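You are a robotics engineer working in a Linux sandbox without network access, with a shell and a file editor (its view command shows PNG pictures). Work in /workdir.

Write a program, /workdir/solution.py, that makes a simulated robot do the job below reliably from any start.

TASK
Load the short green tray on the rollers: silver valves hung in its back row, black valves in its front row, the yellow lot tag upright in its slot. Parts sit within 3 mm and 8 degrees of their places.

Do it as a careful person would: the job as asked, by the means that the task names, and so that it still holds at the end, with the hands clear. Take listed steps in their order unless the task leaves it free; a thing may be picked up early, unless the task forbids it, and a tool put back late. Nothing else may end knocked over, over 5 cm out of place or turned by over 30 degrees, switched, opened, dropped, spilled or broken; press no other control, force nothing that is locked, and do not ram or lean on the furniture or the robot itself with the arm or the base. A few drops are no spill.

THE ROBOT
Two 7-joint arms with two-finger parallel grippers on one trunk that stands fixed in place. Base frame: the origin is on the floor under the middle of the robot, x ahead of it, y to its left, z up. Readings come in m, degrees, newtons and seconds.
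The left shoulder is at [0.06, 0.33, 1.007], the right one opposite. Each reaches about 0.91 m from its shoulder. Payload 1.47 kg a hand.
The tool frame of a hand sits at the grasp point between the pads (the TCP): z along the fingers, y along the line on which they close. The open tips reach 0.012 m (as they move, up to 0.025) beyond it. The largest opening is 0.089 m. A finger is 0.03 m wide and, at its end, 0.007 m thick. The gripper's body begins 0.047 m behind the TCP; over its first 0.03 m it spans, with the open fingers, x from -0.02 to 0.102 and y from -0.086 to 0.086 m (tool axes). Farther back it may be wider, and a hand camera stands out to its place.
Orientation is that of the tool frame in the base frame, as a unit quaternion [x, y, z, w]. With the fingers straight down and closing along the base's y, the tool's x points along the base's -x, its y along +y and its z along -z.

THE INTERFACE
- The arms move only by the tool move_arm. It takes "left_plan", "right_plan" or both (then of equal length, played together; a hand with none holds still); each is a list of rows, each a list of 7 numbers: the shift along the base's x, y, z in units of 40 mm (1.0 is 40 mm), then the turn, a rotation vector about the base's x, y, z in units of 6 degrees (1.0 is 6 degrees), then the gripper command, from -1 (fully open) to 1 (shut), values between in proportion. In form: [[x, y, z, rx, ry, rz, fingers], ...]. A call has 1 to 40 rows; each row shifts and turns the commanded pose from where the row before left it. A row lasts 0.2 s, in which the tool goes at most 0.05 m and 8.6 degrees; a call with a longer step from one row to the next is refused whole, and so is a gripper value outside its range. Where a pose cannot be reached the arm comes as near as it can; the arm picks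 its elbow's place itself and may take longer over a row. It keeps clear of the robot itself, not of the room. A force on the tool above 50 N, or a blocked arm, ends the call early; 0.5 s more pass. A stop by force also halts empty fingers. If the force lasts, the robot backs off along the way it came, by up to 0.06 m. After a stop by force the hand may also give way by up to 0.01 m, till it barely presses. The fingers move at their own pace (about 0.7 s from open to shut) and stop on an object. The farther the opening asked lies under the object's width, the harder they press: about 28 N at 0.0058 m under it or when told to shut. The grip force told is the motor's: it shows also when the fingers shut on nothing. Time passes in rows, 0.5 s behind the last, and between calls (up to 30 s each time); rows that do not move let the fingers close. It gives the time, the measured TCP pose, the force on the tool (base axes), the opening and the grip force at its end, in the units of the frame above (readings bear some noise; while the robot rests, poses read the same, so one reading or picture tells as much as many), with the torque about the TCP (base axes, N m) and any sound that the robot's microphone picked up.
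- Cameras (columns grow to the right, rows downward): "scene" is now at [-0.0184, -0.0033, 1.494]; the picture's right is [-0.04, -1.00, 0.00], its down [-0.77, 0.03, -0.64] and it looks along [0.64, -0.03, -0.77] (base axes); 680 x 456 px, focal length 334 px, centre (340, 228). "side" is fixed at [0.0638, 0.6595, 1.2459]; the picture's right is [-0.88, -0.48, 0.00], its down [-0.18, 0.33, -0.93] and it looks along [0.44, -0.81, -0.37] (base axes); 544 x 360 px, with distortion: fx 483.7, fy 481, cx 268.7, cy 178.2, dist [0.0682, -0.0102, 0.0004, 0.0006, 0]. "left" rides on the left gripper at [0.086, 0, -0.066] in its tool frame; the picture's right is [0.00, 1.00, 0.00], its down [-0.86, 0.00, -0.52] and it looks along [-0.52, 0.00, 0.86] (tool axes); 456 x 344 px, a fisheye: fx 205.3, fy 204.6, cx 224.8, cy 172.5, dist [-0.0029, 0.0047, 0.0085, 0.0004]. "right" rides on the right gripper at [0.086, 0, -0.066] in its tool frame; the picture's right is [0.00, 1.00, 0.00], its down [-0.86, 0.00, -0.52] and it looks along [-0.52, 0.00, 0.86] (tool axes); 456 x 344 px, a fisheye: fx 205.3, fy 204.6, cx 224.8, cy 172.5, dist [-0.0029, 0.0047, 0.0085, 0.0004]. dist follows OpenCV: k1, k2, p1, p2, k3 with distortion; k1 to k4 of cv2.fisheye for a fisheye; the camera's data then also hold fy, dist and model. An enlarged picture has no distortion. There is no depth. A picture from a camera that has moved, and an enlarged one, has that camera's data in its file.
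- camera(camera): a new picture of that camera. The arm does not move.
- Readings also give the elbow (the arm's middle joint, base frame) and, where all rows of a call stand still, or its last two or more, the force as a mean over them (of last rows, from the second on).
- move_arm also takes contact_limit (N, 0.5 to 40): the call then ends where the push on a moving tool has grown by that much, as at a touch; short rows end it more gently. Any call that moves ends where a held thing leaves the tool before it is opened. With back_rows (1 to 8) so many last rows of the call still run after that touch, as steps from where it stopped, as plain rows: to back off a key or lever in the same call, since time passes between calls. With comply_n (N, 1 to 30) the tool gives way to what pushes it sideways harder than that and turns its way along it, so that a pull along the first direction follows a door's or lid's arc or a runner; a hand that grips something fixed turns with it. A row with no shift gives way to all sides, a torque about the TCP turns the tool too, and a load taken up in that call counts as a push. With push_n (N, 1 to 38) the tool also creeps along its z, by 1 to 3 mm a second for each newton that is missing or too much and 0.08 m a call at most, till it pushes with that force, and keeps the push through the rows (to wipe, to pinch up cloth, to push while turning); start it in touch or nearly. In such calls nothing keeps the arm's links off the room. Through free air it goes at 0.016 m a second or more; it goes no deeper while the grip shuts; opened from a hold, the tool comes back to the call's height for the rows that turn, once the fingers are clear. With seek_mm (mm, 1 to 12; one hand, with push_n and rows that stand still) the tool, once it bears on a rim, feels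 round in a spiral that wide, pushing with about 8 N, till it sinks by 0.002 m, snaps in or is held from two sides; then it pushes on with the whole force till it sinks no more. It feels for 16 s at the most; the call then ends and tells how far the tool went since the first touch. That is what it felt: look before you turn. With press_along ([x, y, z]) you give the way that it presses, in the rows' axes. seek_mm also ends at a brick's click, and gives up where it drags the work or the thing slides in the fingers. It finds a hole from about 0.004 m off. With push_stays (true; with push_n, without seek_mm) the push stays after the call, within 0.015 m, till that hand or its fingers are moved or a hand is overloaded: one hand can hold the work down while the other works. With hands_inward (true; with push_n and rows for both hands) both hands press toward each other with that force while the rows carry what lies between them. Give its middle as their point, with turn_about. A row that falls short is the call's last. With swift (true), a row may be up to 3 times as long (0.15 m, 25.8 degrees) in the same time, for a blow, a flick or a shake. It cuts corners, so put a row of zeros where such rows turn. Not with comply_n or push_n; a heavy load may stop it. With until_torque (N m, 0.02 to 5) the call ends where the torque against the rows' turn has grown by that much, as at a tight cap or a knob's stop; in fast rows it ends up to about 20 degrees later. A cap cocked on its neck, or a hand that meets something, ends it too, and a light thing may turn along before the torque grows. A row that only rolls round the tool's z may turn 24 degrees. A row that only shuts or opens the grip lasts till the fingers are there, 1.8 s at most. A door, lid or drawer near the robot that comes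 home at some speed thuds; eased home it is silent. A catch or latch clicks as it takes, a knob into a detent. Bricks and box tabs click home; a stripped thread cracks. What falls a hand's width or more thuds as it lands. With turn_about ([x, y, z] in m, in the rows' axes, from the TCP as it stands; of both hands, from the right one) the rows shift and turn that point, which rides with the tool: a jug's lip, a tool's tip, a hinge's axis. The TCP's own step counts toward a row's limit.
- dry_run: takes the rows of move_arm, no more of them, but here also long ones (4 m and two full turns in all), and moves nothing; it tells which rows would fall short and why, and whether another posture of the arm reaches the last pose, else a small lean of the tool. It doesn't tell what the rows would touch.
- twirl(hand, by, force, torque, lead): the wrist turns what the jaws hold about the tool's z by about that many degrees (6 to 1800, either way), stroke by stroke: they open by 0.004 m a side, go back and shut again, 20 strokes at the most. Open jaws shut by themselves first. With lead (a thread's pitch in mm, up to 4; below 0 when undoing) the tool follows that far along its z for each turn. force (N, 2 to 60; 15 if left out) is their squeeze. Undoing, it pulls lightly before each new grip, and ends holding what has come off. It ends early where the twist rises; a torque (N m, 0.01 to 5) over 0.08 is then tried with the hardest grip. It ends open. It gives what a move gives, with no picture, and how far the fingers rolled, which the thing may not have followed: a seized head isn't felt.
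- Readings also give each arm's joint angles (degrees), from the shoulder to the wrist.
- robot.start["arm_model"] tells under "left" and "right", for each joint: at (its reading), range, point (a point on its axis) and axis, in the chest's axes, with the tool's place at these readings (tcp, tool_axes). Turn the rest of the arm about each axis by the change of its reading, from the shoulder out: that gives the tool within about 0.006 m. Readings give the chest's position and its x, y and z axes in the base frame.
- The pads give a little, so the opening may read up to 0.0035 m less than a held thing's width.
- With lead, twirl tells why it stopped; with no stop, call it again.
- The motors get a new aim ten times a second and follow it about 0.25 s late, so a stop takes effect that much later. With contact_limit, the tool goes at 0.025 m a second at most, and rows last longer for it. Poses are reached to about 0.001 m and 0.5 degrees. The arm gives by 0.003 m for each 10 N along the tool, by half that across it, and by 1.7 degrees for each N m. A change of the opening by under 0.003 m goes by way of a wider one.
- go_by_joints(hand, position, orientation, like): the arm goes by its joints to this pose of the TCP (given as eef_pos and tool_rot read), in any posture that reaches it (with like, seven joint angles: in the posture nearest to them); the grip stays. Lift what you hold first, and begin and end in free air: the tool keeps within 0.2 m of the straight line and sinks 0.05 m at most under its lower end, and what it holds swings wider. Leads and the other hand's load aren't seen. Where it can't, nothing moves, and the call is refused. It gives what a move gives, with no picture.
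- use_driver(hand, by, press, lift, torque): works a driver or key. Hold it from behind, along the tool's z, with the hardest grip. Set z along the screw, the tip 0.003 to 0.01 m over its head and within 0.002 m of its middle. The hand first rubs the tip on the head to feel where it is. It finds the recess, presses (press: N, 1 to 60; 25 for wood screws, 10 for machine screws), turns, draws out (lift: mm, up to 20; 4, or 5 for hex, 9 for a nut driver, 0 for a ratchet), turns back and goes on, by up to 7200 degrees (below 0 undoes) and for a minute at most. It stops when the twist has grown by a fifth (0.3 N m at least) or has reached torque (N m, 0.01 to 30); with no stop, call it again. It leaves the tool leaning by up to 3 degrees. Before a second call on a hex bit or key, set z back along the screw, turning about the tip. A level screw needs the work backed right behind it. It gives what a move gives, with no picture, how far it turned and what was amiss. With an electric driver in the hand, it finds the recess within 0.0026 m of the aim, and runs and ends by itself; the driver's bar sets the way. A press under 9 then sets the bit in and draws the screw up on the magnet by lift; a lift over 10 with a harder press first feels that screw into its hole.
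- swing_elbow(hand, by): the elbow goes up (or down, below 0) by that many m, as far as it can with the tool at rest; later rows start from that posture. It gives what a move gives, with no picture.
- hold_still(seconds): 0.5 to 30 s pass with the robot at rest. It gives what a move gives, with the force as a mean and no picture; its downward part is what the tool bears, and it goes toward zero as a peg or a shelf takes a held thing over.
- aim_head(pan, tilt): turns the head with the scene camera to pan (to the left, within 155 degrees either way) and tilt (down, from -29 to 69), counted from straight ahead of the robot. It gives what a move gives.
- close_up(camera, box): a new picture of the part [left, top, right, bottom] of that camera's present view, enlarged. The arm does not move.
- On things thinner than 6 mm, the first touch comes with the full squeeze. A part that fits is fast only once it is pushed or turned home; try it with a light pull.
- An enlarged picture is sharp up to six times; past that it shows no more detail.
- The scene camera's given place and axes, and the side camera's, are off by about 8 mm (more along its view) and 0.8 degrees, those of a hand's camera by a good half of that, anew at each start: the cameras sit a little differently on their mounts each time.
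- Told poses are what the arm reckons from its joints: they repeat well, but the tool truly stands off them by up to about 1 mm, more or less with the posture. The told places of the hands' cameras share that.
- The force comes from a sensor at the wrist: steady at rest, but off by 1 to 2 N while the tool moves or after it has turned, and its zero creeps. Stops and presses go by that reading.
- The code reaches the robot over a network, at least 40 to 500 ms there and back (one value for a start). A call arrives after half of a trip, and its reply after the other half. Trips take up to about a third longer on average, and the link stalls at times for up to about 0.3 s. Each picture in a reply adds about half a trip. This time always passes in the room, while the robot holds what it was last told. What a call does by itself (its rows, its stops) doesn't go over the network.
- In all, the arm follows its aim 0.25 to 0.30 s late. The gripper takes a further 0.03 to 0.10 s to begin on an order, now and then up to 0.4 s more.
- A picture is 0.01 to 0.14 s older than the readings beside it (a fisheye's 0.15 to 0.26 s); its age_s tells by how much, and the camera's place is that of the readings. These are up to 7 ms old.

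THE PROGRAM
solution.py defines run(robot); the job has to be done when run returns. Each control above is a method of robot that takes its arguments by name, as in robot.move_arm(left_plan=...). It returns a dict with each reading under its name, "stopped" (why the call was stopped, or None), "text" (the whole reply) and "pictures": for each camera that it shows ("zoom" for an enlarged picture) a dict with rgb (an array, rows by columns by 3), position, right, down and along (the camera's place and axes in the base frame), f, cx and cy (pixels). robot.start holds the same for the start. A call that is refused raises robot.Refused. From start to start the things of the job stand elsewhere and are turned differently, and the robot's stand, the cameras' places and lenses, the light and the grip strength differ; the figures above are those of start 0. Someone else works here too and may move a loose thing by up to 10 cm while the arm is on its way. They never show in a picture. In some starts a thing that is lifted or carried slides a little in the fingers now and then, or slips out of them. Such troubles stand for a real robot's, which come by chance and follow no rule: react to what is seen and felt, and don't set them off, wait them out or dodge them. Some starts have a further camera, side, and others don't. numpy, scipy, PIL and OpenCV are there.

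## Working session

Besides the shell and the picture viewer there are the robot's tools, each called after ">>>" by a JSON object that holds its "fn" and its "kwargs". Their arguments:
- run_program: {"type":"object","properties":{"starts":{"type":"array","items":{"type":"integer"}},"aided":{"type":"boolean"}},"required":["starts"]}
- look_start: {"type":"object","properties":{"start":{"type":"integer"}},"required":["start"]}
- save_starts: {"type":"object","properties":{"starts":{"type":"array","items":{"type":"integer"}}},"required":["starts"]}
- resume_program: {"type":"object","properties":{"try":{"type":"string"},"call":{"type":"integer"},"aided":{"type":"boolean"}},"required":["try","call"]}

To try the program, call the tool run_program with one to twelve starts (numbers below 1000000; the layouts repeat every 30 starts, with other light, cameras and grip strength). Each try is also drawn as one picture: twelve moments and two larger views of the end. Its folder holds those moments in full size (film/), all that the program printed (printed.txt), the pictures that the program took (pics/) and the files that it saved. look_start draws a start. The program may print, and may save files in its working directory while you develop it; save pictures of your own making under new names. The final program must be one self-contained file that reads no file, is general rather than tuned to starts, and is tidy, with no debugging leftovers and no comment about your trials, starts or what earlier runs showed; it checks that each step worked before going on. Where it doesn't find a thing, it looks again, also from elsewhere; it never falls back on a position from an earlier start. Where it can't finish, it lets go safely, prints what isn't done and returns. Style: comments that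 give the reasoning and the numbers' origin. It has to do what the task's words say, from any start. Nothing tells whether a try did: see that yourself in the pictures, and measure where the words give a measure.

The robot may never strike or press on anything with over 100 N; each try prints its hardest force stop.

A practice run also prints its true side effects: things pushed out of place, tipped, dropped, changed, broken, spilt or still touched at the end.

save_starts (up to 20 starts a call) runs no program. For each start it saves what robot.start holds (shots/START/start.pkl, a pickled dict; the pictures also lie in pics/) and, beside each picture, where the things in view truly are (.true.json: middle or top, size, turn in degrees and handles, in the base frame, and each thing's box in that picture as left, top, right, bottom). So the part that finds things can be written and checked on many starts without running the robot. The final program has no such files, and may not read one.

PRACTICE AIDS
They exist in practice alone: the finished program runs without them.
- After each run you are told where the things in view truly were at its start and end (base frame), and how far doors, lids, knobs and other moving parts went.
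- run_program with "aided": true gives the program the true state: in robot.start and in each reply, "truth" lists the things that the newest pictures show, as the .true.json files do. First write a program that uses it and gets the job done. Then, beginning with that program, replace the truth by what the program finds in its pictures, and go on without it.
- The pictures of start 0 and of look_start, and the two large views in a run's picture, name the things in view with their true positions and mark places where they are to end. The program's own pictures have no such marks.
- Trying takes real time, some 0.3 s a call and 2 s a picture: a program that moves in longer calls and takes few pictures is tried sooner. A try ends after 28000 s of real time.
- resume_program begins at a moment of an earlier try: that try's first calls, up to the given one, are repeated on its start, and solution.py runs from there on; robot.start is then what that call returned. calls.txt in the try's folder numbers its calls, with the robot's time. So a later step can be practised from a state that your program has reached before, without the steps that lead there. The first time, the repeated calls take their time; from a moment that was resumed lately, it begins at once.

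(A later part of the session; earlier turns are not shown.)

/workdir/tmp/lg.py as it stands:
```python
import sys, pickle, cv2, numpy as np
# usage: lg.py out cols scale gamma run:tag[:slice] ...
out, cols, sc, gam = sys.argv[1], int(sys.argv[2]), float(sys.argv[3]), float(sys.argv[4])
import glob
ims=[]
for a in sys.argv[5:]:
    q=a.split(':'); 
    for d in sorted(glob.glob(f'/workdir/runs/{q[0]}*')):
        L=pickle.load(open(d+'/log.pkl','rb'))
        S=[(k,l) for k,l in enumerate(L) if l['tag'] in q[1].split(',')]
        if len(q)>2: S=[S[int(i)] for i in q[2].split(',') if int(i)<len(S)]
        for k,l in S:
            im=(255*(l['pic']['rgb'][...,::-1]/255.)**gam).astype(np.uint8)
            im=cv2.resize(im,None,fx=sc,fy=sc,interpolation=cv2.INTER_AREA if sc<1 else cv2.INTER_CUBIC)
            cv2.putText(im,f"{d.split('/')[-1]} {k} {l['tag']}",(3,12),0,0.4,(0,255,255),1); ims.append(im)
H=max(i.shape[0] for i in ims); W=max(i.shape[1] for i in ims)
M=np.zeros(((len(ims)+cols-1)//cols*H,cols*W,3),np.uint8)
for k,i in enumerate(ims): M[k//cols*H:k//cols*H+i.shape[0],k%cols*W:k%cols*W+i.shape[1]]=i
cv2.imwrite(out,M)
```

>>> {"fn": "run_program", "kwargs": {"starts": [0,3,7], "aided": true}}

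```text
start 0: the program ran to its end; ended at 928 s after 526 calls; force stops 0; side effects: none; picture: runs/006_start0/film.png
truly, at the start (base frame, m): silver inlet valve middle [0.482, 0.277, 0.834], turned -180.0 degrees; black exhaust valve middle [0.482, 0.225, 0.834], turned -180.0 degrees; black exhaust valve middle [0.482, 0.173, 0.834], turned -180.0 degrees; silver inlet valve middle [0.482, 0.121, 0.834], turned -180.0 degrees; silver inlet valve middle [0.547, 0.199, 0.834], turned -180.0 degrees; black exhaust valve middle [0.547, 0.147, 0.834], turned -180.0 degrees; black exhaust valve middle [0.482, -0.299, 0.834], turned -180.0 degrees; silver inlet valve middle [0.482, -0.351, 0.834], turned -180.0 degrees; silver inlet valve middle [0.482, -0.403, 0.834], turned -180.0 degrees; black exhaust valve middle [0.547, -0.325, 0.834], turned -180.0 degrees; black exhaust valve middle [0.547, -0.377, 0.834], turned -180.0 degrees; silver inlet valve middle [0.547, -0.429, 0.834], turned -180.0 degrees; yellow lot tag middle [0.6, -0.375, 0.822], turned -90.0 degrees; short green tray middle [0.537, -0.087, 0.835], turned -90.0 degrees; red reject valve middle [0.547, 0.251, 0.834], turned -180.0 degrees; valve carrier middle [0.53, 0.201, 0.798], turned -90.0 degrees
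truly, at the end (base frame, m): silver inlet valve middle [0.587, -0.055, 0.837], turned 143.0 degrees; black exhaust valve middle [0.483, 0.221, 0.834], turned -178.0 degrees; black exhaust valve middle [0.483, 0.171, 0.834], turned 176.0 degrees; silver inlet valve middle [0.586, 0.039, 0.837], turned 155.0 degrees; silver inlet valve middle [0.586, -0.008, 0.837], turned 146.0 degrees; black exhaust valve middle [0.548, 0.143, 0.834], turned 175.0 degrees; black exhaust valve middle [0.473, -0.22, 0.835], turned -139.0 degrees; silver inlet valve middle [0.587, -0.196, 0.837], turned -125.0 degrees; silver inlet valve middle [0.586, -0.149, 0.837], turned -128.0 degrees; black exhaust valve middle [0.473, 0.016, 0.835], turned -123.0 degrees; black exhaust valve middle [0.548, -0.375, 0.834], turned -180.0 degrees; silver inlet valve middle [0.588, -0.101, 0.837], turned -123.0 degrees; yellow lot tag middle [0.627, -0.09, 0.902], turned -90.0 degrees; red reject valve middle [0.482, -0.452, 0.834], turned -180.0 degrees; red reject valve middle [0.547, 0.248, 0.834], turned -180.0 degrees; valve carrier middle [0.53, 0.198, 0.798], turned -90.0 degrees
truly, parts that move: eighth track roller turns from 0 (shut) to 360 (open) degrees: -0 at the start, -10.6 to -0 on the way, -10.6 at the end; ninth track roller turns from 0 (shut) to 360 (open) degrees: -0 at the start, -10 to 1.3 on the way, -9.9 at the end; seventh track roller turns from 0 (shut) to 360 (open) degrees: -0 at the start, -10 to -0 on the way, -10 at the end; sixth track roller turns from 0 (shut) to 360 (open) degrees: -0 at the start, -10.1 to 1.2 on the way, -10.1 at the end; fifth track roller turns from 0 (shut) to 360 (open) degrees: -0 at the start, -4.6 to -0 on the way, -4.6 at the end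; fourth track roller turns from 0 (shut) to 360 (open) degrees: -0 at the start, -7 to 10.5 on the way, 10.5 at the end; third track roller turns from 0 (shut) to 360 (open) degrees: -0 at the start, -4.6 to 10.7 on the way, 10.7 at the end; eleventh track roller turns from 0 (shut) to 360 (open) degrees: -0 at the start, -10.7 to -0 on the way, -10.7 at the end
Trying again, as the left arm fell short: out of reach.
Trying again, as the left arm fell short: out of reach.
Trying again, as the left arm fell short: out of reach.
Trying again, as the tag is not seen standing in its slot.
Trying again, as a black valve would not go into its hole.
Trying again, as a black valve would not go into its hole.
Trying again, as a black valve would not go into its hole.
Trying again, as a black valve would not go into its hole.
Trying again, as a black valve would not go into its hole.
Trying again, as a black valve would not go into its hole.
Trying again, as a black valve would not go into its hole.
Trying again, as a black valve would not go into its hole.
Not in place: 3 black valve(s), the lot tag.

start 3: the program ran to its end; ended at 602 s after 408 calls; force stops 0; side effects: none; picture: runs/006_start3/film.png
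truly, at the start (base frame, m): silver inlet valve middle [0.332, 0.227, 0.834], turned -180.0 degrees; black exhaust valve middle [0.332, 0.175, 0.834], turned -180.0 degrees; black exhaust valve middle [0.332, 0.123, 0.834], turned -180.0 degrees; silver inlet valve middle [0.332, 0.071, 0.834], turned -180.0 degrees; silver inlet valve middle [0.397, 0.149, 0.834], turned -180.0 degrees; black exhaust valve middle [0.397, 0.097, 0.834], turned -180.0 degrees; black exhaust valve middle [0.332, -0.349, 0.834], turned -180.0 degrees; silver inlet valve middle [0.332, -0.401, 0.834], turned -180.0 degrees; silver inlet valve middle [0.332, -0.453, 0.834], turned -180.0 degrees; black exhaust valve middle [0.397, -0.375, 0.834], turned -180.0 degrees; black exhaust valve middle [0.397, -0.427, 0.834], turned -180.0 degrees; silver inlet valve middle [0.397, -0.479, 0.834], turned -180.0 degrees; yellow lot tag middle [0.45, -0.425, 0.822], turned -90.0 degrees; red reject valve middle [0.332, -0.505, 0.834], turned -180.0 degrees; short green tray middle [0.388, -0.137, 0.835], turned -90.0 degrees; red reject valve middle [0.397, 0.201, 0.834], turned -180.0 degrees
truly, at the end (base frame, m): silver inlet valve middle [0.438, -0.101, 0.837], turned 144.0 degrees; black exhaust valve middle [0.322, -0.123, 0.835], turned 164.0 degrees; black exhaust valve middle [0.321, -0.077, 0.835], turned 173.0 degrees; silver inlet valve middle [0.438, -0.007, 0.837], turned 166.0 degrees; silver inlet valve middle [0.437, -0.054, 0.837], turned 159.0 degrees; black exhaust valve middle [0.322, -0.03, 0.835], turned 175.0 degrees; black exhaust valve middle [0.321, -0.265, 0.835], turned -124.0 degrees; silver inlet valve middle [0.438, -0.241, 0.837], turned -124.0 degrees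; silver inlet valve middle [0.438, -0.193, 0.837], turned -99.0 degrees; black exhaust valve middle [0.32, -0.218, 0.835], turned -123.0 degrees; black exhaust valve middle [0.321, -0.171, 0.835], turned -117.0 degrees; silver inlet valve middle [0.438, -0.147, 0.837], turned -98.0 degrees; yellow lot tag middle [0.478, -0.136, 0.902], turned -90.0 degrees; red reject valve middle [0.332, -0.507, 0.834], turned -180.0 degrees; red reject valve middle [0.397, 0.198, 0.834], turned -180.0 degrees; valve carrier middle [0.38, -0.427, 0.798], turned -90.0 degrees
truly, parts that move: eighth track roller turns from 0 (shut) to 360 (open) degrees: -0 at the start, -0.9 to 4.1 on the way, 4.1 at the end; ninth track roller turns from 0 (shut) to 360 (open) degrees: -0 at the start, -0.3 to 3.5 on the way, 3.5 at the end; seventh track roller turns from 0 (shut) to 360 (open) degrees: -0 at the start, -0.9 to 4.1 on the way, 4.1 at the end; sixth track roller turns from 0 (shut) to 360 (open) degrees: -0 at the start, -0.9 to 4.1 on the way, 4.1 at the end; fourth track roller turns from 0 (shut) to 360 (open) degrees: -0 at the start, -7.1 to -0 on the way, -7.1 at the end; third track roller turns from 0 (shut) to 360 (open) degrees: -0 at the start, -7 to -0 on the way, -7 at the end; eleventh track roller turns from 0 (shut) to 360 (open) degrees: -0 at the start, -9.5 to -0 on the way, -9.5 at the end; twelfth track roller turns from 0 (shut) to 360 (open) degrees: -0 at the start, -9.5 to -0 on the way, -9.5 at the end
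Trying again, as what the fingers closed on was not as wide as a black part.
Trying again, as what the fingers closed on was not as wide as a black part.
Trying again, as the tag is not seen standing in its slot.
Not in place: 6 black valve(s), the lot tag.

start 7: the program ran to its end; ended at 725 s after 469 calls; force stops 0; side effects: none; picture: runs/006_start7/film.png
truly, at the start (base frame, m): silver inlet valve middle [0.282, 0.327, 0.834], turned -180.0 degrees; black exhaust valve middle [0.282, 0.275, 0.834], turned -180.0 degrees; black exhaust valve middle [0.282, 0.223, 0.834], turned -180.0 degrees; silver inlet valve middle [0.282, 0.171, 0.834], turned -180.0 degrees; silver inlet valve middle [0.347, 0.249, 0.834], turned -180.0 degrees; black exhaust valve middle [0.347, 0.197, 0.834], turned -180.0 degrees; black exhaust valve middle [0.282, -0.249, 0.834], turned -180.0 degrees; silver inlet valve middle [0.282, -0.301, 0.834], turned -180.0 degrees; silver inlet valve middle [0.282, -0.353, 0.834], turned -180.0 degrees; black exhaust valve middle [0.347, -0.275, 0.834], turned -180.0 degrees; black exhaust valve middle [0.347, -0.327, 0.834], turned -180.0 degrees; silver inlet valve middle [0.347, -0.379, 0.834], turned -180.0 degrees; yellow lot tag middle [0.4, -0.325, 0.822], turned -90.0 degrees; leaflet middle [0.602, -0.037, 0.989], turned -90.0 degrees; short green tray middle [0.337, -0.037, 0.835], turned -90.0 degrees; red reject valve middle [0.282, -0.405, 0.834], turned -180.0 degrees
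truly, at the end (base frame, m): silver inlet valve middle [0.388, -0.002, 0.837], turned 122.0 degrees; black exhaust valve middle [0.272, -0.026, 0.835], turned 149.0 degrees; black exhaust valve middle [0.27, 0.022, 0.835], turned 154.0 degrees; silver inlet valve middle [0.387, 0.092, 0.837], turned 172.0 degrees; silver inlet valve middle [0.387, 0.045, 0.837], turned 146.0 degrees; black exhaust valve middle [0.27, 0.068, 0.835], turned 152.0 degrees; black exhaust valve middle [0.272, -0.165, 0.835], turned -143.0 degrees; silver inlet valve middle [0.387, -0.142, 0.837], turned -141.0 degrees; silver inlet valve middle [0.388, -0.096, 0.837], turned -124.0 degrees; black exhaust valve middle [0.272, -0.119, 0.835], turned -146.0 degrees; black exhaust valve middle [0.272, -0.07, 0.835], turned -122.0 degrees; silver inlet valve middle [0.388, -0.049, 0.837], turned -126.0 degrees; yellow lot tag middle [0.428, -0.037, 0.902], turned -90.0 degrees; red reject valve middle [0.347, 0.299, 0.834], turned -180.0 degrees; red reject valve middle [0.282, -0.408, 0.834], turned -180.0 degrees; valve carrier middle [0.33, -0.328, 0.798], turned -90.0 degrees
truly, parts that move: seventh track roller turns from 0 (shut) to 360 (open) degrees: -0 at the start, -5.1 to 0.5 on the way, 0.5 at the end; eighth track roller turns from 0 (shut) to 360 (open) degrees: -0 at the start, -5.1 to 0.5 on the way, 0.5 at the end; ninth track roller turns from 0 (shut) to 360 (open) degrees: -0 at the start, -5.1 to -0 on the way, -5 at the end; sixth track roller turns from 0 (shut) to 360 (open) degrees: -0 at the start, -5.1 to 0.5 on the way, 0.5 at the end; fourth track roller turns from 0 (shut) to 360 (open) degrees: -0 at the start, -10.8 to -0 on the way, -9.1 at the end; third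 track roller turns from 0 (shut) to 360 (open) degrees: -0 at the start, -10.8 to -0 on the way, -9 at the end; eleventh track roller turns from 0 (shut) to 360 (open) degrees: -0 at the start, -5.3 to -0 on the way, -5.3 at the end; twelfth track roller turns from 0 (shut) to 360 (open) degrees: -0 at the start, -5.3 to -0 on the way, -5.3 at the end
Trying again, as what the fingers closed on was not as wide as a black part.
Trying again, as the tag is not seen standing in its slot.
Not in place: 6 black valve(s), the lot tag.
```

```bash
cd /workdir/runs; sed -n 1,50p 006_start3/dev.txt | grep -v 'camera \|close_up' | cut -c1-330; echo; grep -n "check_tag\|inspect" -A1 006_start3/dev.txt | grep '>' | head -8 | cut -c1-200;  grep -n "inspect" -A26 006_start3/dev.txt | grep 'fit_head' | head -24 | cut -c1-200
```

```text
3 park move l 2.9 [0.3606 0.381  1.15  ] [59  0  0] F [1.3, -1.6, -1.5] gap 0.0888 j [  14  -32  -15  115   -8   96 -121] ez 1.282 
4 park move r 4.3 [ 0.3591 -0.3805  1.1492] [0 0 0] F [0.0, 0.2, 0.0] gap 0.0888 j [-70 -43  34 114  23 103 142] ez 1.251 
5 park go_b r 10.4 [ 0.36   -0.3796  1.1503] [-60   0   0] F [-0.2, 0.1, -3.8] gap 0.0888 j [  -8  -31   -1  115    0   96 -129] ez 1.2861 
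   > find_tray ([377.0, -147.2, 878.0], np.float64(0.1), 36)
8 calibrate_cameras move l 15.0 [ 0.4207 -0.132   1.0132] [-31   0   0] F [-0.7, 0.2, 0.9] gap 0.0888 j [  44   22   11   81   -4   77 -156] ez 1.2589 
   > find_tray ([386.4, -134.1, 869.1], np.float64(-0.3), 35)
10 calibrate_cameras move l 17.8 [ 0.4277 -0.1044  0.973 ] [14 25  0] F [-0.7, -1.0, 0.6] gap 0.0888 j [  36   32    8   73   17   89 -126] ez 1.2279 
   > find_tray ([378.0, -131.7, 866.8], np.float64(-0.4), 35)
12 calibrate_cameras move l 20.7 [ 0.4085 -0.0155  0.9723] [68  0  0] F [1.3, -1.6, -1.2] gap 0.0888 j [ 43   4   1 112   0  65 -67] ez 1.2959 
   > find_tray ([375.3, -130.2, 867.7], np.float64(-0.2), 20)
14 calibrate_cameras move l 23.4 [ 0.4413 -0.1238  0.9889] [ 13 -10   0] F [0.6, -0.5, -1.2] gap 0.0888 j [  50   20    5   89  -12   68 -108] ez 1.2639 
   > find_tray ([384.3, -130.1, 869.7], np.float64(-0.1), 30)
16 use/park/rise_to move l 25.1 [ 0.4413 -0.1241  1.0511] [ 13 -10   0] F [0.4, -0.2, -0.3] gap 0.0888 j [  50   20    5   79  -12   78 -110] ez 1.265 
17 calibrate_cameras/use/park move l 27.9 [0.3613 0.2345 1.1502] [32  0  0] F [0.5, -1.2, -0.6] gap 0.0888 j [  35  -29  -12  113   -6   96 -124] ez 1.2881 
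18 calibrate_cameras move r 30.5 [ 0.4323 -0.2011  1.0112] [6 0 0] F [-0.1, 0.2, 0.4] gap 0.0888 j [  14  -16    5  126    1   70 -168] ez 1.3031 
   > find_tray ([383.0, -139.4, 881.2], np.float64(-0.2), 36)
20 calibrate_cameras move r 33.4 [ 0.4145 -0.2108  0.9715] [-41  25   0] F [0.6, -0.7, -1.8] gap 0.0888 j [   8   -5    0  122   18   81 -138] ez 1.3038 
   > find_tray ([380.3, -140.3, 879.2], np.float64(-0.2), 36)
22 calibrate_cameras move r 36.4 [ 0.3686 -0.2847  0.972 ] [-95   0   0] F [-0.2, 0.0, -5.4] gap 0.0888 j [ -4 -32  11 145   6  67 -82] ez 1.2819 
   > find_tray ([377.7, -138.2, 879.2], np.float64(-0.2), 16)
24 calibrate_cameras move r 39.1 [ 0.4195 -0.2087  0.989 ] [-40 -10  -1] F [-0.4, 0.4, -2.7] gap 0.0888 j [   8  -22   14  136   -5   61 -117] ez 1.298 
   > find_tray ([380.6, -139.7, 880.2], np.float64(-0.2), 26)
   > calibrate ([379.9, -136.6, 879.2], np.float64(0.24), [[-3.3, 3.5, -10.8, 8.3, -6.2, -11.0], [3.0, -1.1, -0.3, 6.5, 0.8, -8.2]], np.float64(0.23))
26 survey move r 43.2 [ 0.3923 -0.4333  1.0074] [-69  20   0] F [0.5, -0.3, -3.6] gap 0.0888 j [  -7  -14  -18  124   10   84 -137] ez 1.303 
28 survey move r 44.8 [ 0.3756 -0.5356  1.0072] [-85  20   0] F [0.5, -0.3, -4.4] gap 0.0888 j [ -14   -9  -26  118   11   84 -137] ez 1.3039 
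   > survey_heads [('red', [333.8, -506.9]), ('silver', [334.3, -453.7]), ('silver', [333.6, -401.8]), ('black', [334.3, -349.6]), ('silver', [400.3, -480.2]), ('black', [399.0, -374.8]), ('black', [399.5, -427.8])]
   > yellow_bars [([445.3, -421.6, 854.2], 0.0, [62.0, 16.0])]
   > yellow_bars [([440.8, -430.1, 854.2], 0.0, [53.0, 7.0])]
30 use/park/rise_to move r 48.0 [ 0.3751 -0.535   1.05  ] [-85  20   0] F [0.6, -0.4, -4.4] gap 0.0888 j [ -14  -10  -26  112   10   91 -135] ez 1.3042 
31 survey/use/park move r 49.5 [ 0.3589 -0.5178  1.1499] [-82   0   0] F [-0.3, 0.0, -5.0] gap 0.0888 j [ -11  -23  -15  108   -6   94 -124] ez 1.2971 
32 survey move l 51.3 [0.4249 0.1276 1.0074] [24 20  0] F [-0.1, -1.1, -0.3] gap 0.0888 j [  38    0  -17  110   14   85 -138] ez 1.2999 
34 survey move l 53.0 [0.4153 0.24   1.0086] [38 20  0] F [0.0, -1.0, -0.5] gap 0.0888 j [  30  -11  -23  120   10   84 -136] ez 1.3039 
   > survey_heads [('black', [303.2, 133.7]), ('black', [303.0, 79.1]), ('black', [332.9, 121.3]), ('silver', [333.6, 225.3]), ('black', [333.5, 173.6]), ('silver', [333.8, 68.4]), ('black', [398.8, 95.7]), ('red', [399.4, 200.6]), ('silver', [399.5, 147.8])]
   > yellow_bars []

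344-   > yellow_bars []
421-   > shifted_tray [-1.3, 0.1, 0.0]
438-   > shifted_tray [0.2, -0.2, 0.0]
491-   > shifted_tray [-0.7, -0.5, -0.0]
616-   > shifted_tray [0.6, 0.6, 0.0]
422-   > fit_head silver [-0.4, -0.4, -0.7] 0.95
423-   > fit_head silver [-0.7, 0.0, -0.2] 0.94
424-   > fit_head silver [-0.3, -0.2, 1.6] 0.94
425-   > fit_head silver [0.4, 0.4, -0.5] 0.97
426-   > fit_head silver [-0.7, 0.2, 0.9] 0.95
427-   > fit_head silver [0.4, 0.7, -0.2] 0.96
428-   > fit_head silver [-1.2, -4.5, -3.5] 0.71
429-   > fit_head silver [-0.5, -1.2, -7.0] 0.64
430-   > fit_head silver [-0.2, 0.2, -4.9] 0.64
431-   > fit_head silver [0.5, -0.7, -5.8] 0.61
432-   > fit_head silver [0.0, 0.5, -6.5] 0.65
433-   > fit_head silver [0.2, 2.1, -2.1] 0.67
439-   > fit_head silver [-0.5, -0.2, -0.7] 0.95
440-   > fit_head silver [-1.2, 0.3, 0.7] 0.93
441-   > fit_head silver [-1.4, 0.0, 2.1] 0.95
442-   > fit_head silver [-0.3, 0.2, 0.7] 0.97
443-   > fit_head silver [-1.0, -0.2, 1.4] 0.96
444-   > fit_head silver [-0.5, 0.4, 0.7] 0.96
445-   > fit_head silver [-0.7, -3.0, -1.6] 0.71
446-   > fit_head silver [-0.7, -1.9, -2.5] 0.63
447-   > fit_head silver [-0.7, 0.7, -6.3] 0.62
448-   > fit_head silver [-0.5, 2.3, -5.2] 0.59
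449-   > fit_head silver [0.0, 0.5, -6.3] 0.64
450-   > fit_head silver [0.0, 1.8, -1.6] 0.64
```

```bash
cd /workdir/runs; grep -n "free_hand" -B7 006_start0/dev.txt | head -30 | cut -c1-420; grep -c . 006_start0/dev.txt; grep "take" 006_start3/dev.txt | tail -9 | cut -c1-250
```

```text
422-266 hang_valve/feel_to move r 465.5 [ 0.4786 -0.2169  0.9864] [-5  0  1] F [0.4, 0.2, 0.6] gap 0.0241 j [ 128   18 -119  122   18   67 -174] ez 1.2941 ('bla', [9, -3, 151], 1) ('bla', [2, -1, 55], 3) STOP stopped in row 3 (right hand): the force on the tool changed by as much as was asked; the commanded pose now lies on the row's line, as far along as the tool got
423-267 hang_valve/carry move r 466.8 [ 0.4702 -0.2167  1.0128] [-4  0  1] F [-0.2, 0.0, -0.4] gap 0.0241 j [ 130   20 -123  119   18   73 -176] ez 1.2919 ('bla', [-1, -3, 178], 1) ('bla', [2, 0, 56], 3) 
424-268 hang_valve close_up right log 84
425-   > shifted_tray [-0.2, 0.6, 0.0]
426-   > held_valve ([-0.0, -0.1, 0.2], [0.0, 0.0, 0.2])
427-269 hang_valve/carry move r 468.8 [ 0.4623 -0.2159  1.0013] [-4  0  0] F [-0.1, -0.1, -0.2] gap 0.0241 j [ 133   21 -125  123   19   71 -176] ez 1.2909 ('bla', [-7, -2, 166], 1) ('bla', [3, -1, 57], 2) 
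428-270 hang_valve/feel_to move r 470.6 [ 0.4629 -0.2161  0.9878] [-5  0  0] F [0.3, 0.1, 0.2] gap 0.0241 j [ 132   21 -123  124   19   68 -175] ez 1.2911 ('bla', [-11, 0, 153], 2) ('bla', [3, -1, 57], 3) STOP stopped in row 3 (right hand): the force on the tool changed by as much as was asked; the commanded pose now lies on the row's line, as far along as the tool got
429:271 free_hand move r 474.3 [ 0.5494 -0.38    1.0124] [-56   3  -1] F [0.0, -0.1, -0.5] gap 0.0241 j [ 117   -9 -120  103   -6   75 -126] ez 1.292 ('bla', [3, -1, 57], 7) 
430:272 free_hand/feel_to move r 480.4 [ 0.5495 -0.3793  0.8911] [-56   3   0] F [1.0, 0.0, 2.8] gap 0.0241 j [ 122  -18 -124  116  -15   57 -119] ez 1.2761 ('bla', [2, -1, 57], 5) 
431:273 free_hand/release/grip move r 481.7 [ 0.5494 -0.38    0.8891] [-56   3  -1] F [0.0, -0.1, -0.1] gap 0.0333 j [ 122  -19 -125  116  -16   57 -119] ez 1.2749 ('bla', [1, 2, 55], 7) 
432:274 free_hand/release/rise_to move r 483.2 [ 0.549  -0.3794  0.9341] [-56   3  -1] F [-0.1, -0.2, -0.3] gap 0.0333 j [ 118  -15 -120  112  -12   64 -121] ez 1.283 ('bla', [-3, 3, 100], 7) 
433:275 free_hand/rise_to move r 484.7 [ 0.5496 -0.38    0.9795] [-56   3  -1] F [-0.2, 0.3, 0.0] gap 0.0333 j [ 117  -11 -120  107   -8   70 -124] ez 1.289 ('bla', [-4, 3, 145], 7) 
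--
456-292 hang_valve/feel_to move l 512.4 [0.4782 0.017  0.9886] [0 0 0] F [0.1, -0.2, 0.2] gap 0.0244 j [  22   10   16  102   -3   69 -141] ez 1.2871 ('bla', [1, 1, 58], 1) ('bla', [8, 0, 154], 1) STOP stopped in row 3 (left hand): the force on the tool changed by as much as was asked; the commanded pose now lies on the row's line, as far along as the tool got
457-293 hang_valve/carry move l 513.7 [0.4696 0.0173 1.0128] [ 0 -1  0] F [0.1, 0.1, -0.3] gap 0.0244 j [  22    7   17  101   -3   71 -140] ez 1.2919 ('bla', [1, 1, 58], 0) ('bla', [2, 0, 178], 1) 
458-294 hang_valve close_up left log 88
459-   > shifted_tray [0.9, -0.2, -0.0]
460-   > held_valve ([-0.0, 0.2, -1.7], [-0.0, 0.7, -1.7])
461-295 hang_valve/carry move l 515.6 [0.4624 0.0165 1.0032] [0 0 0] F [0.1, 0.0, -0.2] gap 0.0244 j [  22    7   17  103   -2   70 -141] ez 1.292 ('bla', [1, 1, 58], 1) ('bla', [-7, 1, 168], 1) 
462-296 hang_valve/feel_to move l 517.5 [0.4633 0.0167 0.9883] [0 0 0] F [-0.3, 0.1, 0.5] gap 0.0244 j [  22    7   17  105   -3   68 -141] ez 1.2908 ('bla', [1, 1, 57], 1) ('bla', [-9, 1, 153], 2) STOP stopped in row 3 (left hand): the force on the tool changed by as much as was asked; the commanded pose now lies on the row's line, as far along as the tool got
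463:297 free_hand move l 520.8 [0.5482 0.1444 1.0131] [29  1  3] F [0.1, 0.1, -0.5] gap 0.0244 j [  14   11    9   95   -2   77 -128] ez 1.284 ('bla', [1, 0, 57], 4) 
464:298 free_hand/feel_to move l 526.9 [0.5484 0.1437 0.8914] [29  1  3] F [0.5, -0.1, 2.6] gap 0.0244 j [  13   17    9  108   -4   59 -127] ez 1.2719 ('bla', [-1, 1, 58], 3) 
465:299 free_hand/release/grip move l 528.2 [0.548  0.1438 0.8895] [29  1  3] F [0.1, 0.0, 0.2] gap 0.0333 j [  13   17    9  108   -4   58 -126] ez 1.2719 ('bla', [-2, -2, 55], 6) 
466:300 free_hand/release/rise_to move l 529.6 [0.5481 0.1442 0.9355] [29  1  3] F [-0.1, 0.0, 0.0] gap 0.0333 j [  13   14    9  104   -4   65 -127] ez 1.2791 ('bla', [-2, -5, 101], 6) 
467:301 free_hand/rise_to move l 531.1 [0.5479 0.1438 0.98  ] [29  1  3] F [0.0, 0.2, 0.2] gap 0.0333 j [  13   12    9   99   -3   72 -128] ez 1.282 ('bla', [-3, -7, 146], 6) 
--
488-316 hang_valve/feel_to move l 553.9 [0.4787 0.0158 0.9929] [0 0 2] F [0.5, 0.2, 0.7] gap 0.0244 j [  21   11   19  100   -5   72 -139] ez 1.2849 ('bla', [0, 0, 62], 1) ('bla', [9, -3, 158], 2) STOP stopped in row 4 (left hand): the force on the tool changed by as much as was asked; the commanded pose now lies on the row's line, as far along as the tool got
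489-317 hang_valve/carry move l 555.2 [0.4691 0.015  1.0197] [0 0 2] F [0.1, 0.0, -0.3] gap 0.0244 j [  21    9   19   98   -4   75 -139] ez 1.2891 ('bla', [-1, 0, 63], 0) ('bla', [-1, -3, 185], 2) 
490-318 hang_valve close_up left log 92
491-   > shifted_tray [0.1, 0.3, -0.0]
811
206 pick_valve/take/grip move l 316.2 [0.3028 0.1231 0.8896] [11  0  0] F [0.1, 0.5, -0.1] gap 0.0 j [  41  -24   -1  154    0   50 -128] ez 1.297 
207 take/release/grip move l 317.4 [0.3028 0.1231 0.8896] [11  0  0] F [0.1, 0.6, 0.2] gap 0.034 j [  41  -24   -1  154    0   50 -128] ez 1.297 
208 take/release/rise_to move l 318.6 [0.3022 0.1235 0.9349] [11  0  0] F [0.0, 0.5, -0.2] gap 0.034 j [  41  -28   -1  149    0   59 -128] ez 1.2899 
212 pick_valve/take move l 322.6 [0.3348 0.1708 0.9247] [20  2  3] F [-0.2, -0.3, 0.2] gap 0.038 j [  36  -25   -5  147   -3   61 -127] ez 1.2949 ('bla', [0, -3, 91], 3) 
213 pick_valve/take/feel_to move l 324.8 [0.3347 0.1706 0.8896] [20  2  3] F [0.2, 0.2, -0.2] gap 0.038 j [  36  -21   -6  151   -3   54 -127] ez 1.2989 ('bla', [1, -1, 56], 3) 
214 pick_valve/take/grip move l 326.0 [0.3346 0.1706 0.8894] [20  1  3] F [0.3, 0.2, 0.3] gap 0.0244 j [  36  -21   -5  151   -4   54 -126] ez 1.299 ('bla', [0, 0, 56], 4) 
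234 load_tag/move_tag/take move r 352.1 [ 0.4491 -0.427   0.8921] [-90   0   0] F [-0.3, 0.0, -4.7] gap 0.022 j [  -1   -7  -13  138   -2   49 -102] ez 1.3038 ('yel', [0, 1, 70], 0) 
235 move_tag/take/feel_to move r 354.3 [ 0.4497 -0.4273  0.8567] [-90   0   0] F [0.2, 0.2, 0.1] gap 0.022 j [  -1   -3  -13  140   -1   43 -103] ez 1.3019 ('yel', [0, 0, 35], 0) 
236 move_tag/take/grip move r 355.3 [ 0.4497 -0.4273  0.8566] [-90   0   0] F [0.1, 0.3, 0.0] gap 0.004 j [  -1   -3  -13  140   -1   43 -103] ez 1.3019 ('yel', [0, 0, 34], 0) 
```

```bash
cd /workdir/runs; grep -n "pick_valve\|take" 006_start0/dev.txt | grep " l " | sed -n '19,32p' | cut -c1-260; echo; grep " r " 006_start0/dev.txt | awk 'NR%6==0' | head -22 | sed 's/F \[[^]]*\]//' | cut -c1-170; grep -n "sight_tag" 006_start[37]/dev.txt | grep log; grep -n "survey close_up left" 006_start3/dev.txt | head -2; grep -n "pick_valve close_up left" 006_start3/dev.txt
```

```text
442:282 pick_valve/take/grip move l 497.3 [0.5492 0.1437 0.8897] [29  1  3] F [-0.2, 0.2, 0.3] gap 0.0244 j [  16   17    6  108   -4   58 -127] ez 1.2718 ('bla', [0, 0, 56], 3) 
443:283 pick_valve/carry move l 500.2 [0.5504 0.1424 1.0135] [29  2  3] F [0.0, 0.1, -0.4] gap 0.0244 j [  15   12    7   94   -2   78 -129] ez 1.2829 ('bla', [-1, 1, 56], 3) 
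468:302 pick_valve move l 532.6 [0.5101 0.1861 0.9552] [29  0  0] F [0.0, -0.1, 0.0] gap 0.0373 j [  10    1    8  117    0   62 -133] ez 1.2991 
472:304 pick_valve/take move l 534.7 [0.4837 0.1698 0.9255] [29  1  3] F [0.1, 0.0, 0.1] gap 0.0373 j [  12    2   10  122   -1   60 -129] ez 1.2979 ('bla', [-1, -2, 92], 3) 
473:305 pick_valve/take/feel_to move l 537.3 [0.4844 0.1693 0.8891] [29  1  3] F [0.1, 0.1, 0.0] gap 0.0373 j [  12    5   10  124   -2   54 -128] ez 1.2949 ('bla', [-1, 1, 55], 3) 
474:306 pick_valve/take/grip move l 538.5 [0.4844 0.1693 0.8892] [29  1  3] F [0.0, 0.1, 0.3] gap 0.0244 j [  12    5   10  124   -2   54 -128] ez 1.2949 ('bla', [-1, 1, 55], 3) 
475:307 pick_valve/carry move l 541.5 [0.486  0.1682 1.0139] [29  1  3] F [0.0, -0.1, -0.5] gap 0.0244 j [  12   -2   10  110   -1   75 -129] ez 1.3011 ('bla', [-2, 0, 62], 2) 
500:326 pick_valve move l 574.0 [0.5078 0.2412 0.955 ] [36  0  0] F [0.0, 0.2, 0.1] gap 0.0373 j [   6   -2    5  121    0   61 -133] ez 1.3008 
504:328 pick_valve/take move l 576.1 [0.484  0.2192 0.9255] [36  1  3] F [0.0, 0.1, 0.0] gap 0.0373 j [   8   -1    8  124   -1   60 -128] ez 1.301 ('bla', [-2, -2, 92], 3) 
505:329 pick_valve/take/feel_to move l 578.6 [0.4844 0.2199 0.8897] [36  1  3] F [-0.1, -0.1, 0.0] gap 0.0373 j [   8    2    7  127   -2   54 -128] ez 1.2979 ('bla', [0, 0, 56], 3) 
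506:330 pick_valve/take/grip move l 580.1 [0.4843 0.22   0.8897] [36  1  3] F [-0.1, 0.1, 0.2] gap 0.0244 j [   8    2    7  127   -2   54 -128] ez 1.2979 ('bla', [0, 0, 56], 3) 
507:331 pick_valve/carry move l 583.0 [0.4858 0.2183 1.0135] [35  1  3] F [-0.2, 0.0, -0.5] gap 0.0244 j [   8   -4    7  114    0   74 -130] ez 1.3031 ('bla', [0, 0, 56], 3) 
622:403 pick_valve move l 711.3 [0.5791 0.1536 0.9551] [29  0  0] F [-0.1, 0.3, -0.1] gap 0.037 j [   6   16   14   99   -5   65 -129] ez 1.275 
626:405 pick_valve/take move l 713.4 [0.5521 0.1387 0.9256] [29  2  5] F [0.0, 0.2, 0.0] gap 0.0373 j [   9   18   15  101   -7   67 -125] ez 1.271 ('bla', [-2, -2, 92], 7) 

25 survey move r 46.0 [ 0.5489 -0.3781  1.0081] [-60  20   0]  gap 0.0888 j [  35   23  -59   91   31   94 -147] ez 1.2668 
101 survey move r 176.9 [ 0.5072 -0.3896  1.0084] [-61  20   0]  gap 0.0888 j [  45   13  -67  102   25   90 -145] ez 1.2869 ('sil', [-16, -5, 180], 3) 
111 pick_valve/take/grip move r 194.4 [ 0.484  -0.3539  0.8891] [-53   4  -1]  gap 0.029 j [  72   -3  -75  131    0   53 -131] ez 1.3 ('sil', [0, 1, 55], 3) 
118 hang_valve/release/rise_to move r 209.5 [ 0.5868 -0.1935  0.953 ] [-6  0 -1]  gap 0.038 j [  58   22  -50  100   17   67 -171] ez 1.2658 ('sil', [0, 1, 116], 1) 
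126 pick_valve/carry move r 222.9 [ 0.487  -0.4067  1.0126] [-60   3  -1]  gap 0.029 j [  57  -14  -63  115  -10   75 -121] ez 1.2968 ('sil', [1, -1, 56], 4) 
133 check_seat move r 237.1 [ 0.6288 -0.1474  0.9736] [-1  0  0]  gap 0.038 j [  50   32  -44   82   22   75 -174] ez 1.2371 
141 hang_valve/carry move r 253.2 [ 0.5874 -0.099   1.0123] [0 0 0]  gap 0.0297 j [  60   26  -47   83   20   79 -168] ez 1.2529 ('sil', [0, 0, 56], 0) 
149 pick_valve move r 267.4 [ 0.5056 -0.3233  0.9557] [-46   0   0]  gap 0.0376 j [  70  -10  -66  123  -11   61 -125] ez 1.2991 
157 hang_valve/carry move r 280.4 [ 0.4711 -0.2158  1.001 ] [-4  0  0]  gap 0.0244 j [  80  -20  -58  121  -17   70 -146] ez 1.2919 ('bla', [1, 0, 56], 1) 
165 pick_valve/take move r 294.1 [ 0.5484 -0.3273  0.9238] [-49   3  -1]  gap 0.0373 j [  64   22  -72  113   25   65 -149] ez 1.2732 ('bla', [-3, 1, 90], 3) 
172 hang_valve/feel_to move r 310.8 [0.4718 0.0177 0.9074] [0 0 0]  gap 0.0244 j [  89   27  -57  105   26   62 -158] ez 1.2539 ('bla', [0, 0, 55], 1) 
180 move_tag/take/feel_to move r 324.1 [ 0.5997 -0.3766  0.8568] [-90   0   0]  gap 0.0221 j [  51   43  -68  106   45   64 -124] ez 1.208 ('yel', [-1, 0, 35], 0) 
187 move_tag/release/grip move r 337.4 [ 0.6268 -0.0879  0.9367] [-90   0   0]  gap 0.0129 j [ 65  49 -66  78  45  81 -91] ez 1.1829 ('yel', [0, 0, 35], 0) 
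196 load_tag/sight_tag move r 348.5 [ 0.5963 -0.442   0.9442] [-90  10   0]  gap 0.0221 j [  38   37  -70   95   44   80 -130] ez 1.2311 
218 load_tag/survey move r 381.9 [ 0.5081 -0.3883  1.0077] [-61  20   0]  gap 0.0221 j [  49   17  -73  101   28   91 -148] ez 1.282 
240 load_tag/survey move r 420.8 [ 0.5374 -0.4837  1.008 ] [-72  20   0]  gap 0.0221 j [  27   33  -71   87   40  100 -153] ez 1.2441 
252 pick_valve move r 444.3 [ 0.5661 -0.4068  0.9543] [-56   0   0]  gap 0.0376 j [  58   27  -77  108   28   68 -152] ez 1.2629 
260 hang_valve/carry move r 457.2 [ 0.4704 -0.2168  1.0005] [-4  0  0]  gap 0.0241 j [ 129   21 -122  121   19   70 -176] ez 1.2909 ('bla', [0, -2, 165], 1) ('bla', [0, -
267 hang_valve/carry move r 466.8 [ 0.4702 -0.2167  1.0128] [-4  0  1]  gap 0.0241 j [ 130   20 -123  119   18   73 -176] ez 1.2919 ('bla', [-1, -3, 178], 1) ('bla', [2, 
274 free_hand/release/rise_to move r 483.2 [ 0.549  -0.3794  0.9341] [-56   3  -1]  gap 0.0333 j [ 118  -15 -120  112  -12   64 -121] ez 1.283 ('bla', [-3, 3, 100], 7) 
371 survey move r 651.8 [ 0.507  -0.3912  1.0083] [-61  20   0]  gap 0.0333 j [ 112  -10 -123  103    7   84 -130] ez 1.2899 
381 pick_valve/take/grip move r 669.9 [ 0.5524 -0.38    0.8893] [-56   6  -1]  gap 0.0241 j [ 124  -21 -126  113  -15   60 -120] ez 1.2699 ('bla', [0, 0, 56], 7) 
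006_start3/dev.txt:319:227 load_tag/sight_tag close_up right log 54
006_start3/dev.txt:322:229 load_tag/sight_tag close_up right log 55
006_start3/dev.txt:325:231 load_tag/sight_tag close_up right log 56
006_start3/dev.txt:328:233 load_tag/sight_tag close_up right log 57
006_start3/dev.txt:343:246 move_tag/check_tag/sight_tag close_up right log 59
006_start7/dev.txt:308:218 load_tag/sight_tag close_up right log 53
006_start7/dev.txt:311:220 load_tag/sight_tag close_up right log 54
006_start7/dev.txt:314:222 load_tag/sight_tag close_up right log 55
006_start7/dev.txt:317:224 load_tag/sight_tag close_up right log 56
006_start7/dev.txt:356:250 load_tag/sight_tag close_up right log 67
006_start7/dev.txt:359:252 load_tag/sight_tag close_up right log 68
006_start7/dev.txt:362:254 load_tag/sight_tag close_up right log 69
006_start7/dev.txt:365:256 load_tag/sight_tag close_up right log 70
006_start7/dev.txt:368:258 load_tag/sight_tag close_up right log 71
006_start7/dev.txt:371:260 load_tag/sight_tag close_up right log 72
006_start7/dev.txt:374:262 load_tag/sight_tag close_up right log 73
006_start7/dev.txt:377:264 load_tag/sight_tag close_up right log 74
006_start7/dev.txt:416:290 load_tag/sight_tag close_up right log 85
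006_start7/dev.txt:431:303 move_tag/check_tag/sight_tag close_up right log 87
006_start7/dev.txt:434:305 load_tag/sight_tag close_up right log 88
006_start7/dev.txt:437:307 load_tag/sight_tag close_up right log 89
46:33 survey close_up left log 14
48:35 survey close_up left log 15
53:37 pick_valve close_up left log 16
73:51 pick_valve close_up left log 19
93:65 pick_valve close_up left log 22
237:167 pick_valve close_up left log 43
247:175 pick_valve close_up left log 44
267:189 pick_valve close_up left log 47
287:203 pick_valve close_up left log 50
297:211 pick_valve close_up left log 51
```

```bash
cd /workdir/tmp; python lg.py a.png 5 0.8 0.7 006_start3:sight_tag:0,1 006_start7:sight_tag:1 006_start3:survey:2,3 006_start3:pick_valve:9,11 006_start3:inspect:0,1 006_start3:hang_valve:7
```

```text
(no output)
```

View /workdir/tmp/a.png

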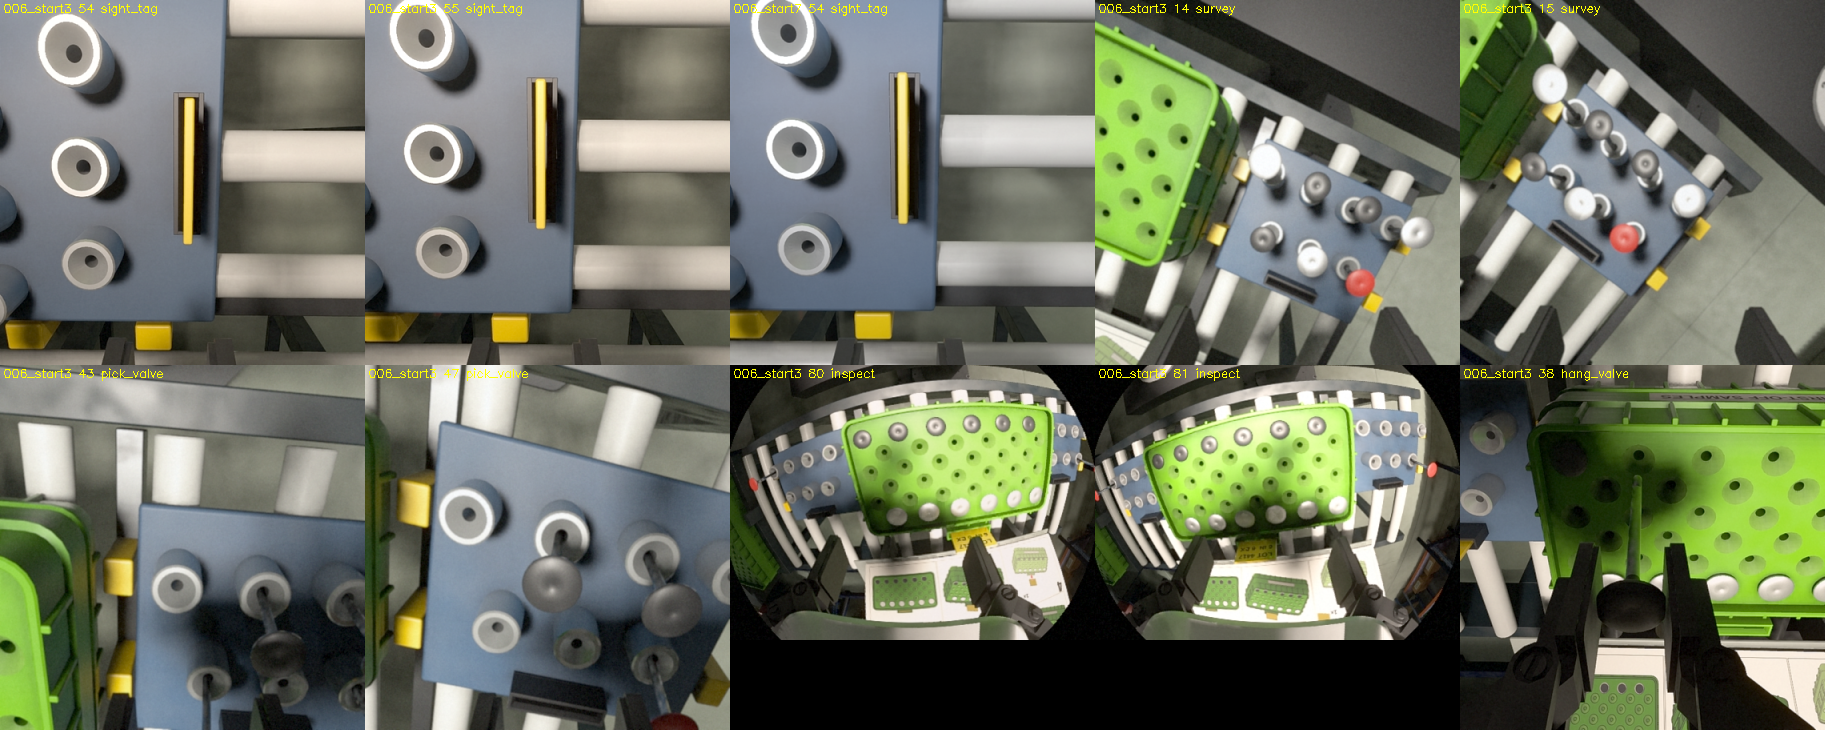

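```bash
cd /workdir/runs; sed -n '50,76p' 006_start0/dev.txt | sed 's/F \[[^]]*\]//' | cut -c1-190; grep -A2 "sight_tag close_up" 006_start3/dev.txt | grep bars; cd ../tmp;  python lg.py a.png 5 0.8 0.7 006_start3:sight_tag:4 006_start7:sight_tag:13 006_start3:move_tag 006_start3:check_seat:0,8
```

```text
   > yellow_bars []
35 pick_valve move l 63.6 [0.5115 0.1305 0.9554] [23  0  0]  gap 0.0422 j [  48    5  -25  113    2   62 -134] ez 1.2939 
36 pick_valve close_up left log 16
   > fit_head silver [0.2, 1.1, 0.0] 0.96
   > stem_direction [-4.3, 3.1, -94.3]
37 pick_valve/take move l 65.7 [0.4836 0.12   0.9247] [23  2  3]  gap 0.0422 j [  49    6  -23  117    2   61 -132] ez 1.2929 ('sil', [-2, -3, 91], 3) 
38 pick_valve/take/feel_to move l 68.2 [0.4843 0.1197 0.8901] [23  2  3]  gap 0.0422 j [  48    9  -22  120    3   55 -133] ez 1.289 ('sil', [0, 0, 56], 3) 
39 pick_valve/take/grip move l 69.7 [0.4844 0.1196 0.8905] [23  2  3]  gap 0.0297 j [  48    9  -22  120    3   55 -133] ez 1.289 ('sil', [0, 1, 57], 2) 
40 pick_valve/carry move l 72.4 [0.4858 0.1184 1.0131] [23  2  3]  gap 0.0297 j [  47    2  -21  106    0   75 -130] ez 1.2982 ('sil', [0, 1, 56], 3) 
41 hang_valve/carry move l 74.5 [0.5868 0.0409 1.0138] [0 0 0]  gap 0.0297 j [  45   27  -22   75   10   80 -157] ez 1.246 ('sil', [0, 0, 57], 1) 
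42 hang_valve close_up left log 17
   > shifted_tray [-0.0, 0.6, -0.0]
   > held_valve ([0.0, 1.6, 0.7], [-0.0, -0.5, 0.8])
43 hang_valve/carry move l 76.4 [0.5878 0.0389 1.0018] [0 0 1]  gap 0.0297 j [  45   28  -22   76    9   79 -156] ez 1.2439 ('sil', [0, 1, 57], 1) 
44 hang_valve/feel_to move l 80.9 [0.5871 0.0403 0.9165] [0 0 1]  gap 0.0297 j [  45   30  -20   87   10   66 -157] ez 1.2381 ('sil', [0, 1, 57], 1) 
45 hang_valve/release/grip move l 82.2 [0.5873 0.0403 0.9168] [0 0 1]  gap 0.038 j [  45   30  -20   86   10   66 -157] ez 1.2371 ('sil', [1, 0, 80], 2) 
46 hang_valve/release/rise_to move l 83.7 [0.5869 0.0407 0.9626] [0 0 1]  gap 0.038 j [  46   28  -22   82   10   73 -157] ez 1.2419 ('sil', [0, -1, 126], 2) 
47 check_seat move l 85.2 [0.6276 0.042  0.9738] [0 0 0]  gap 0.038 j [  40   36  -21   68   12   78 -160] ez 1.2158 
48 check_seat close_up left log 18
   > shifted_tray [0.7, 0.3, 0.0]
   > fit_head silver [0.2, 0.0, 0.0] 0.97
49 pick_valve move l 87.9 [0.5743 0.2147 0.9556] [35  0  0]  gap 0.0419 j [  42   14  -33  104    8   65 -138] ez 1.281 
50 pick_valve close_up left log 19
   > fit_head silver [0.4, 0.3, 0.0] 0.95
   > stem_direction [-4.2, 3.1, -94.4]
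51 pick_valve/take move l 90.0 [0.5487 0.1957 0.9243] [35 -1  3]  gap 0.0419 j [  46   12  -31  111    4   60 -132] ez 1.2839 ('sil', [2, -1, 90], 3) 
52 pick_valve/take/feel_to move l 92.5 [0.5491 0.1969 0.8908] [35 -1  3]  gap 0.0419 j [  45   15  -30  114    5   55 -134] ez 1.2792 ('sil', [2, 0, 57], 3) 
   > yellow_bars [([450.3, -429.1, 854.2], 0.0, [53.0, 5.0])]
   > yellow_bars [([450.3, -430.9, 854.2], 0.0, [49.5, 5.0])]
   > yellow_bars [([450.8, -430.6, 854.2], 0.0, [50.5, 5.0])]
   > yellow_bars [([450.3, -426.1, 854.2], 0.0, [59.0, 6.0])]
   > yellow_bars []
```

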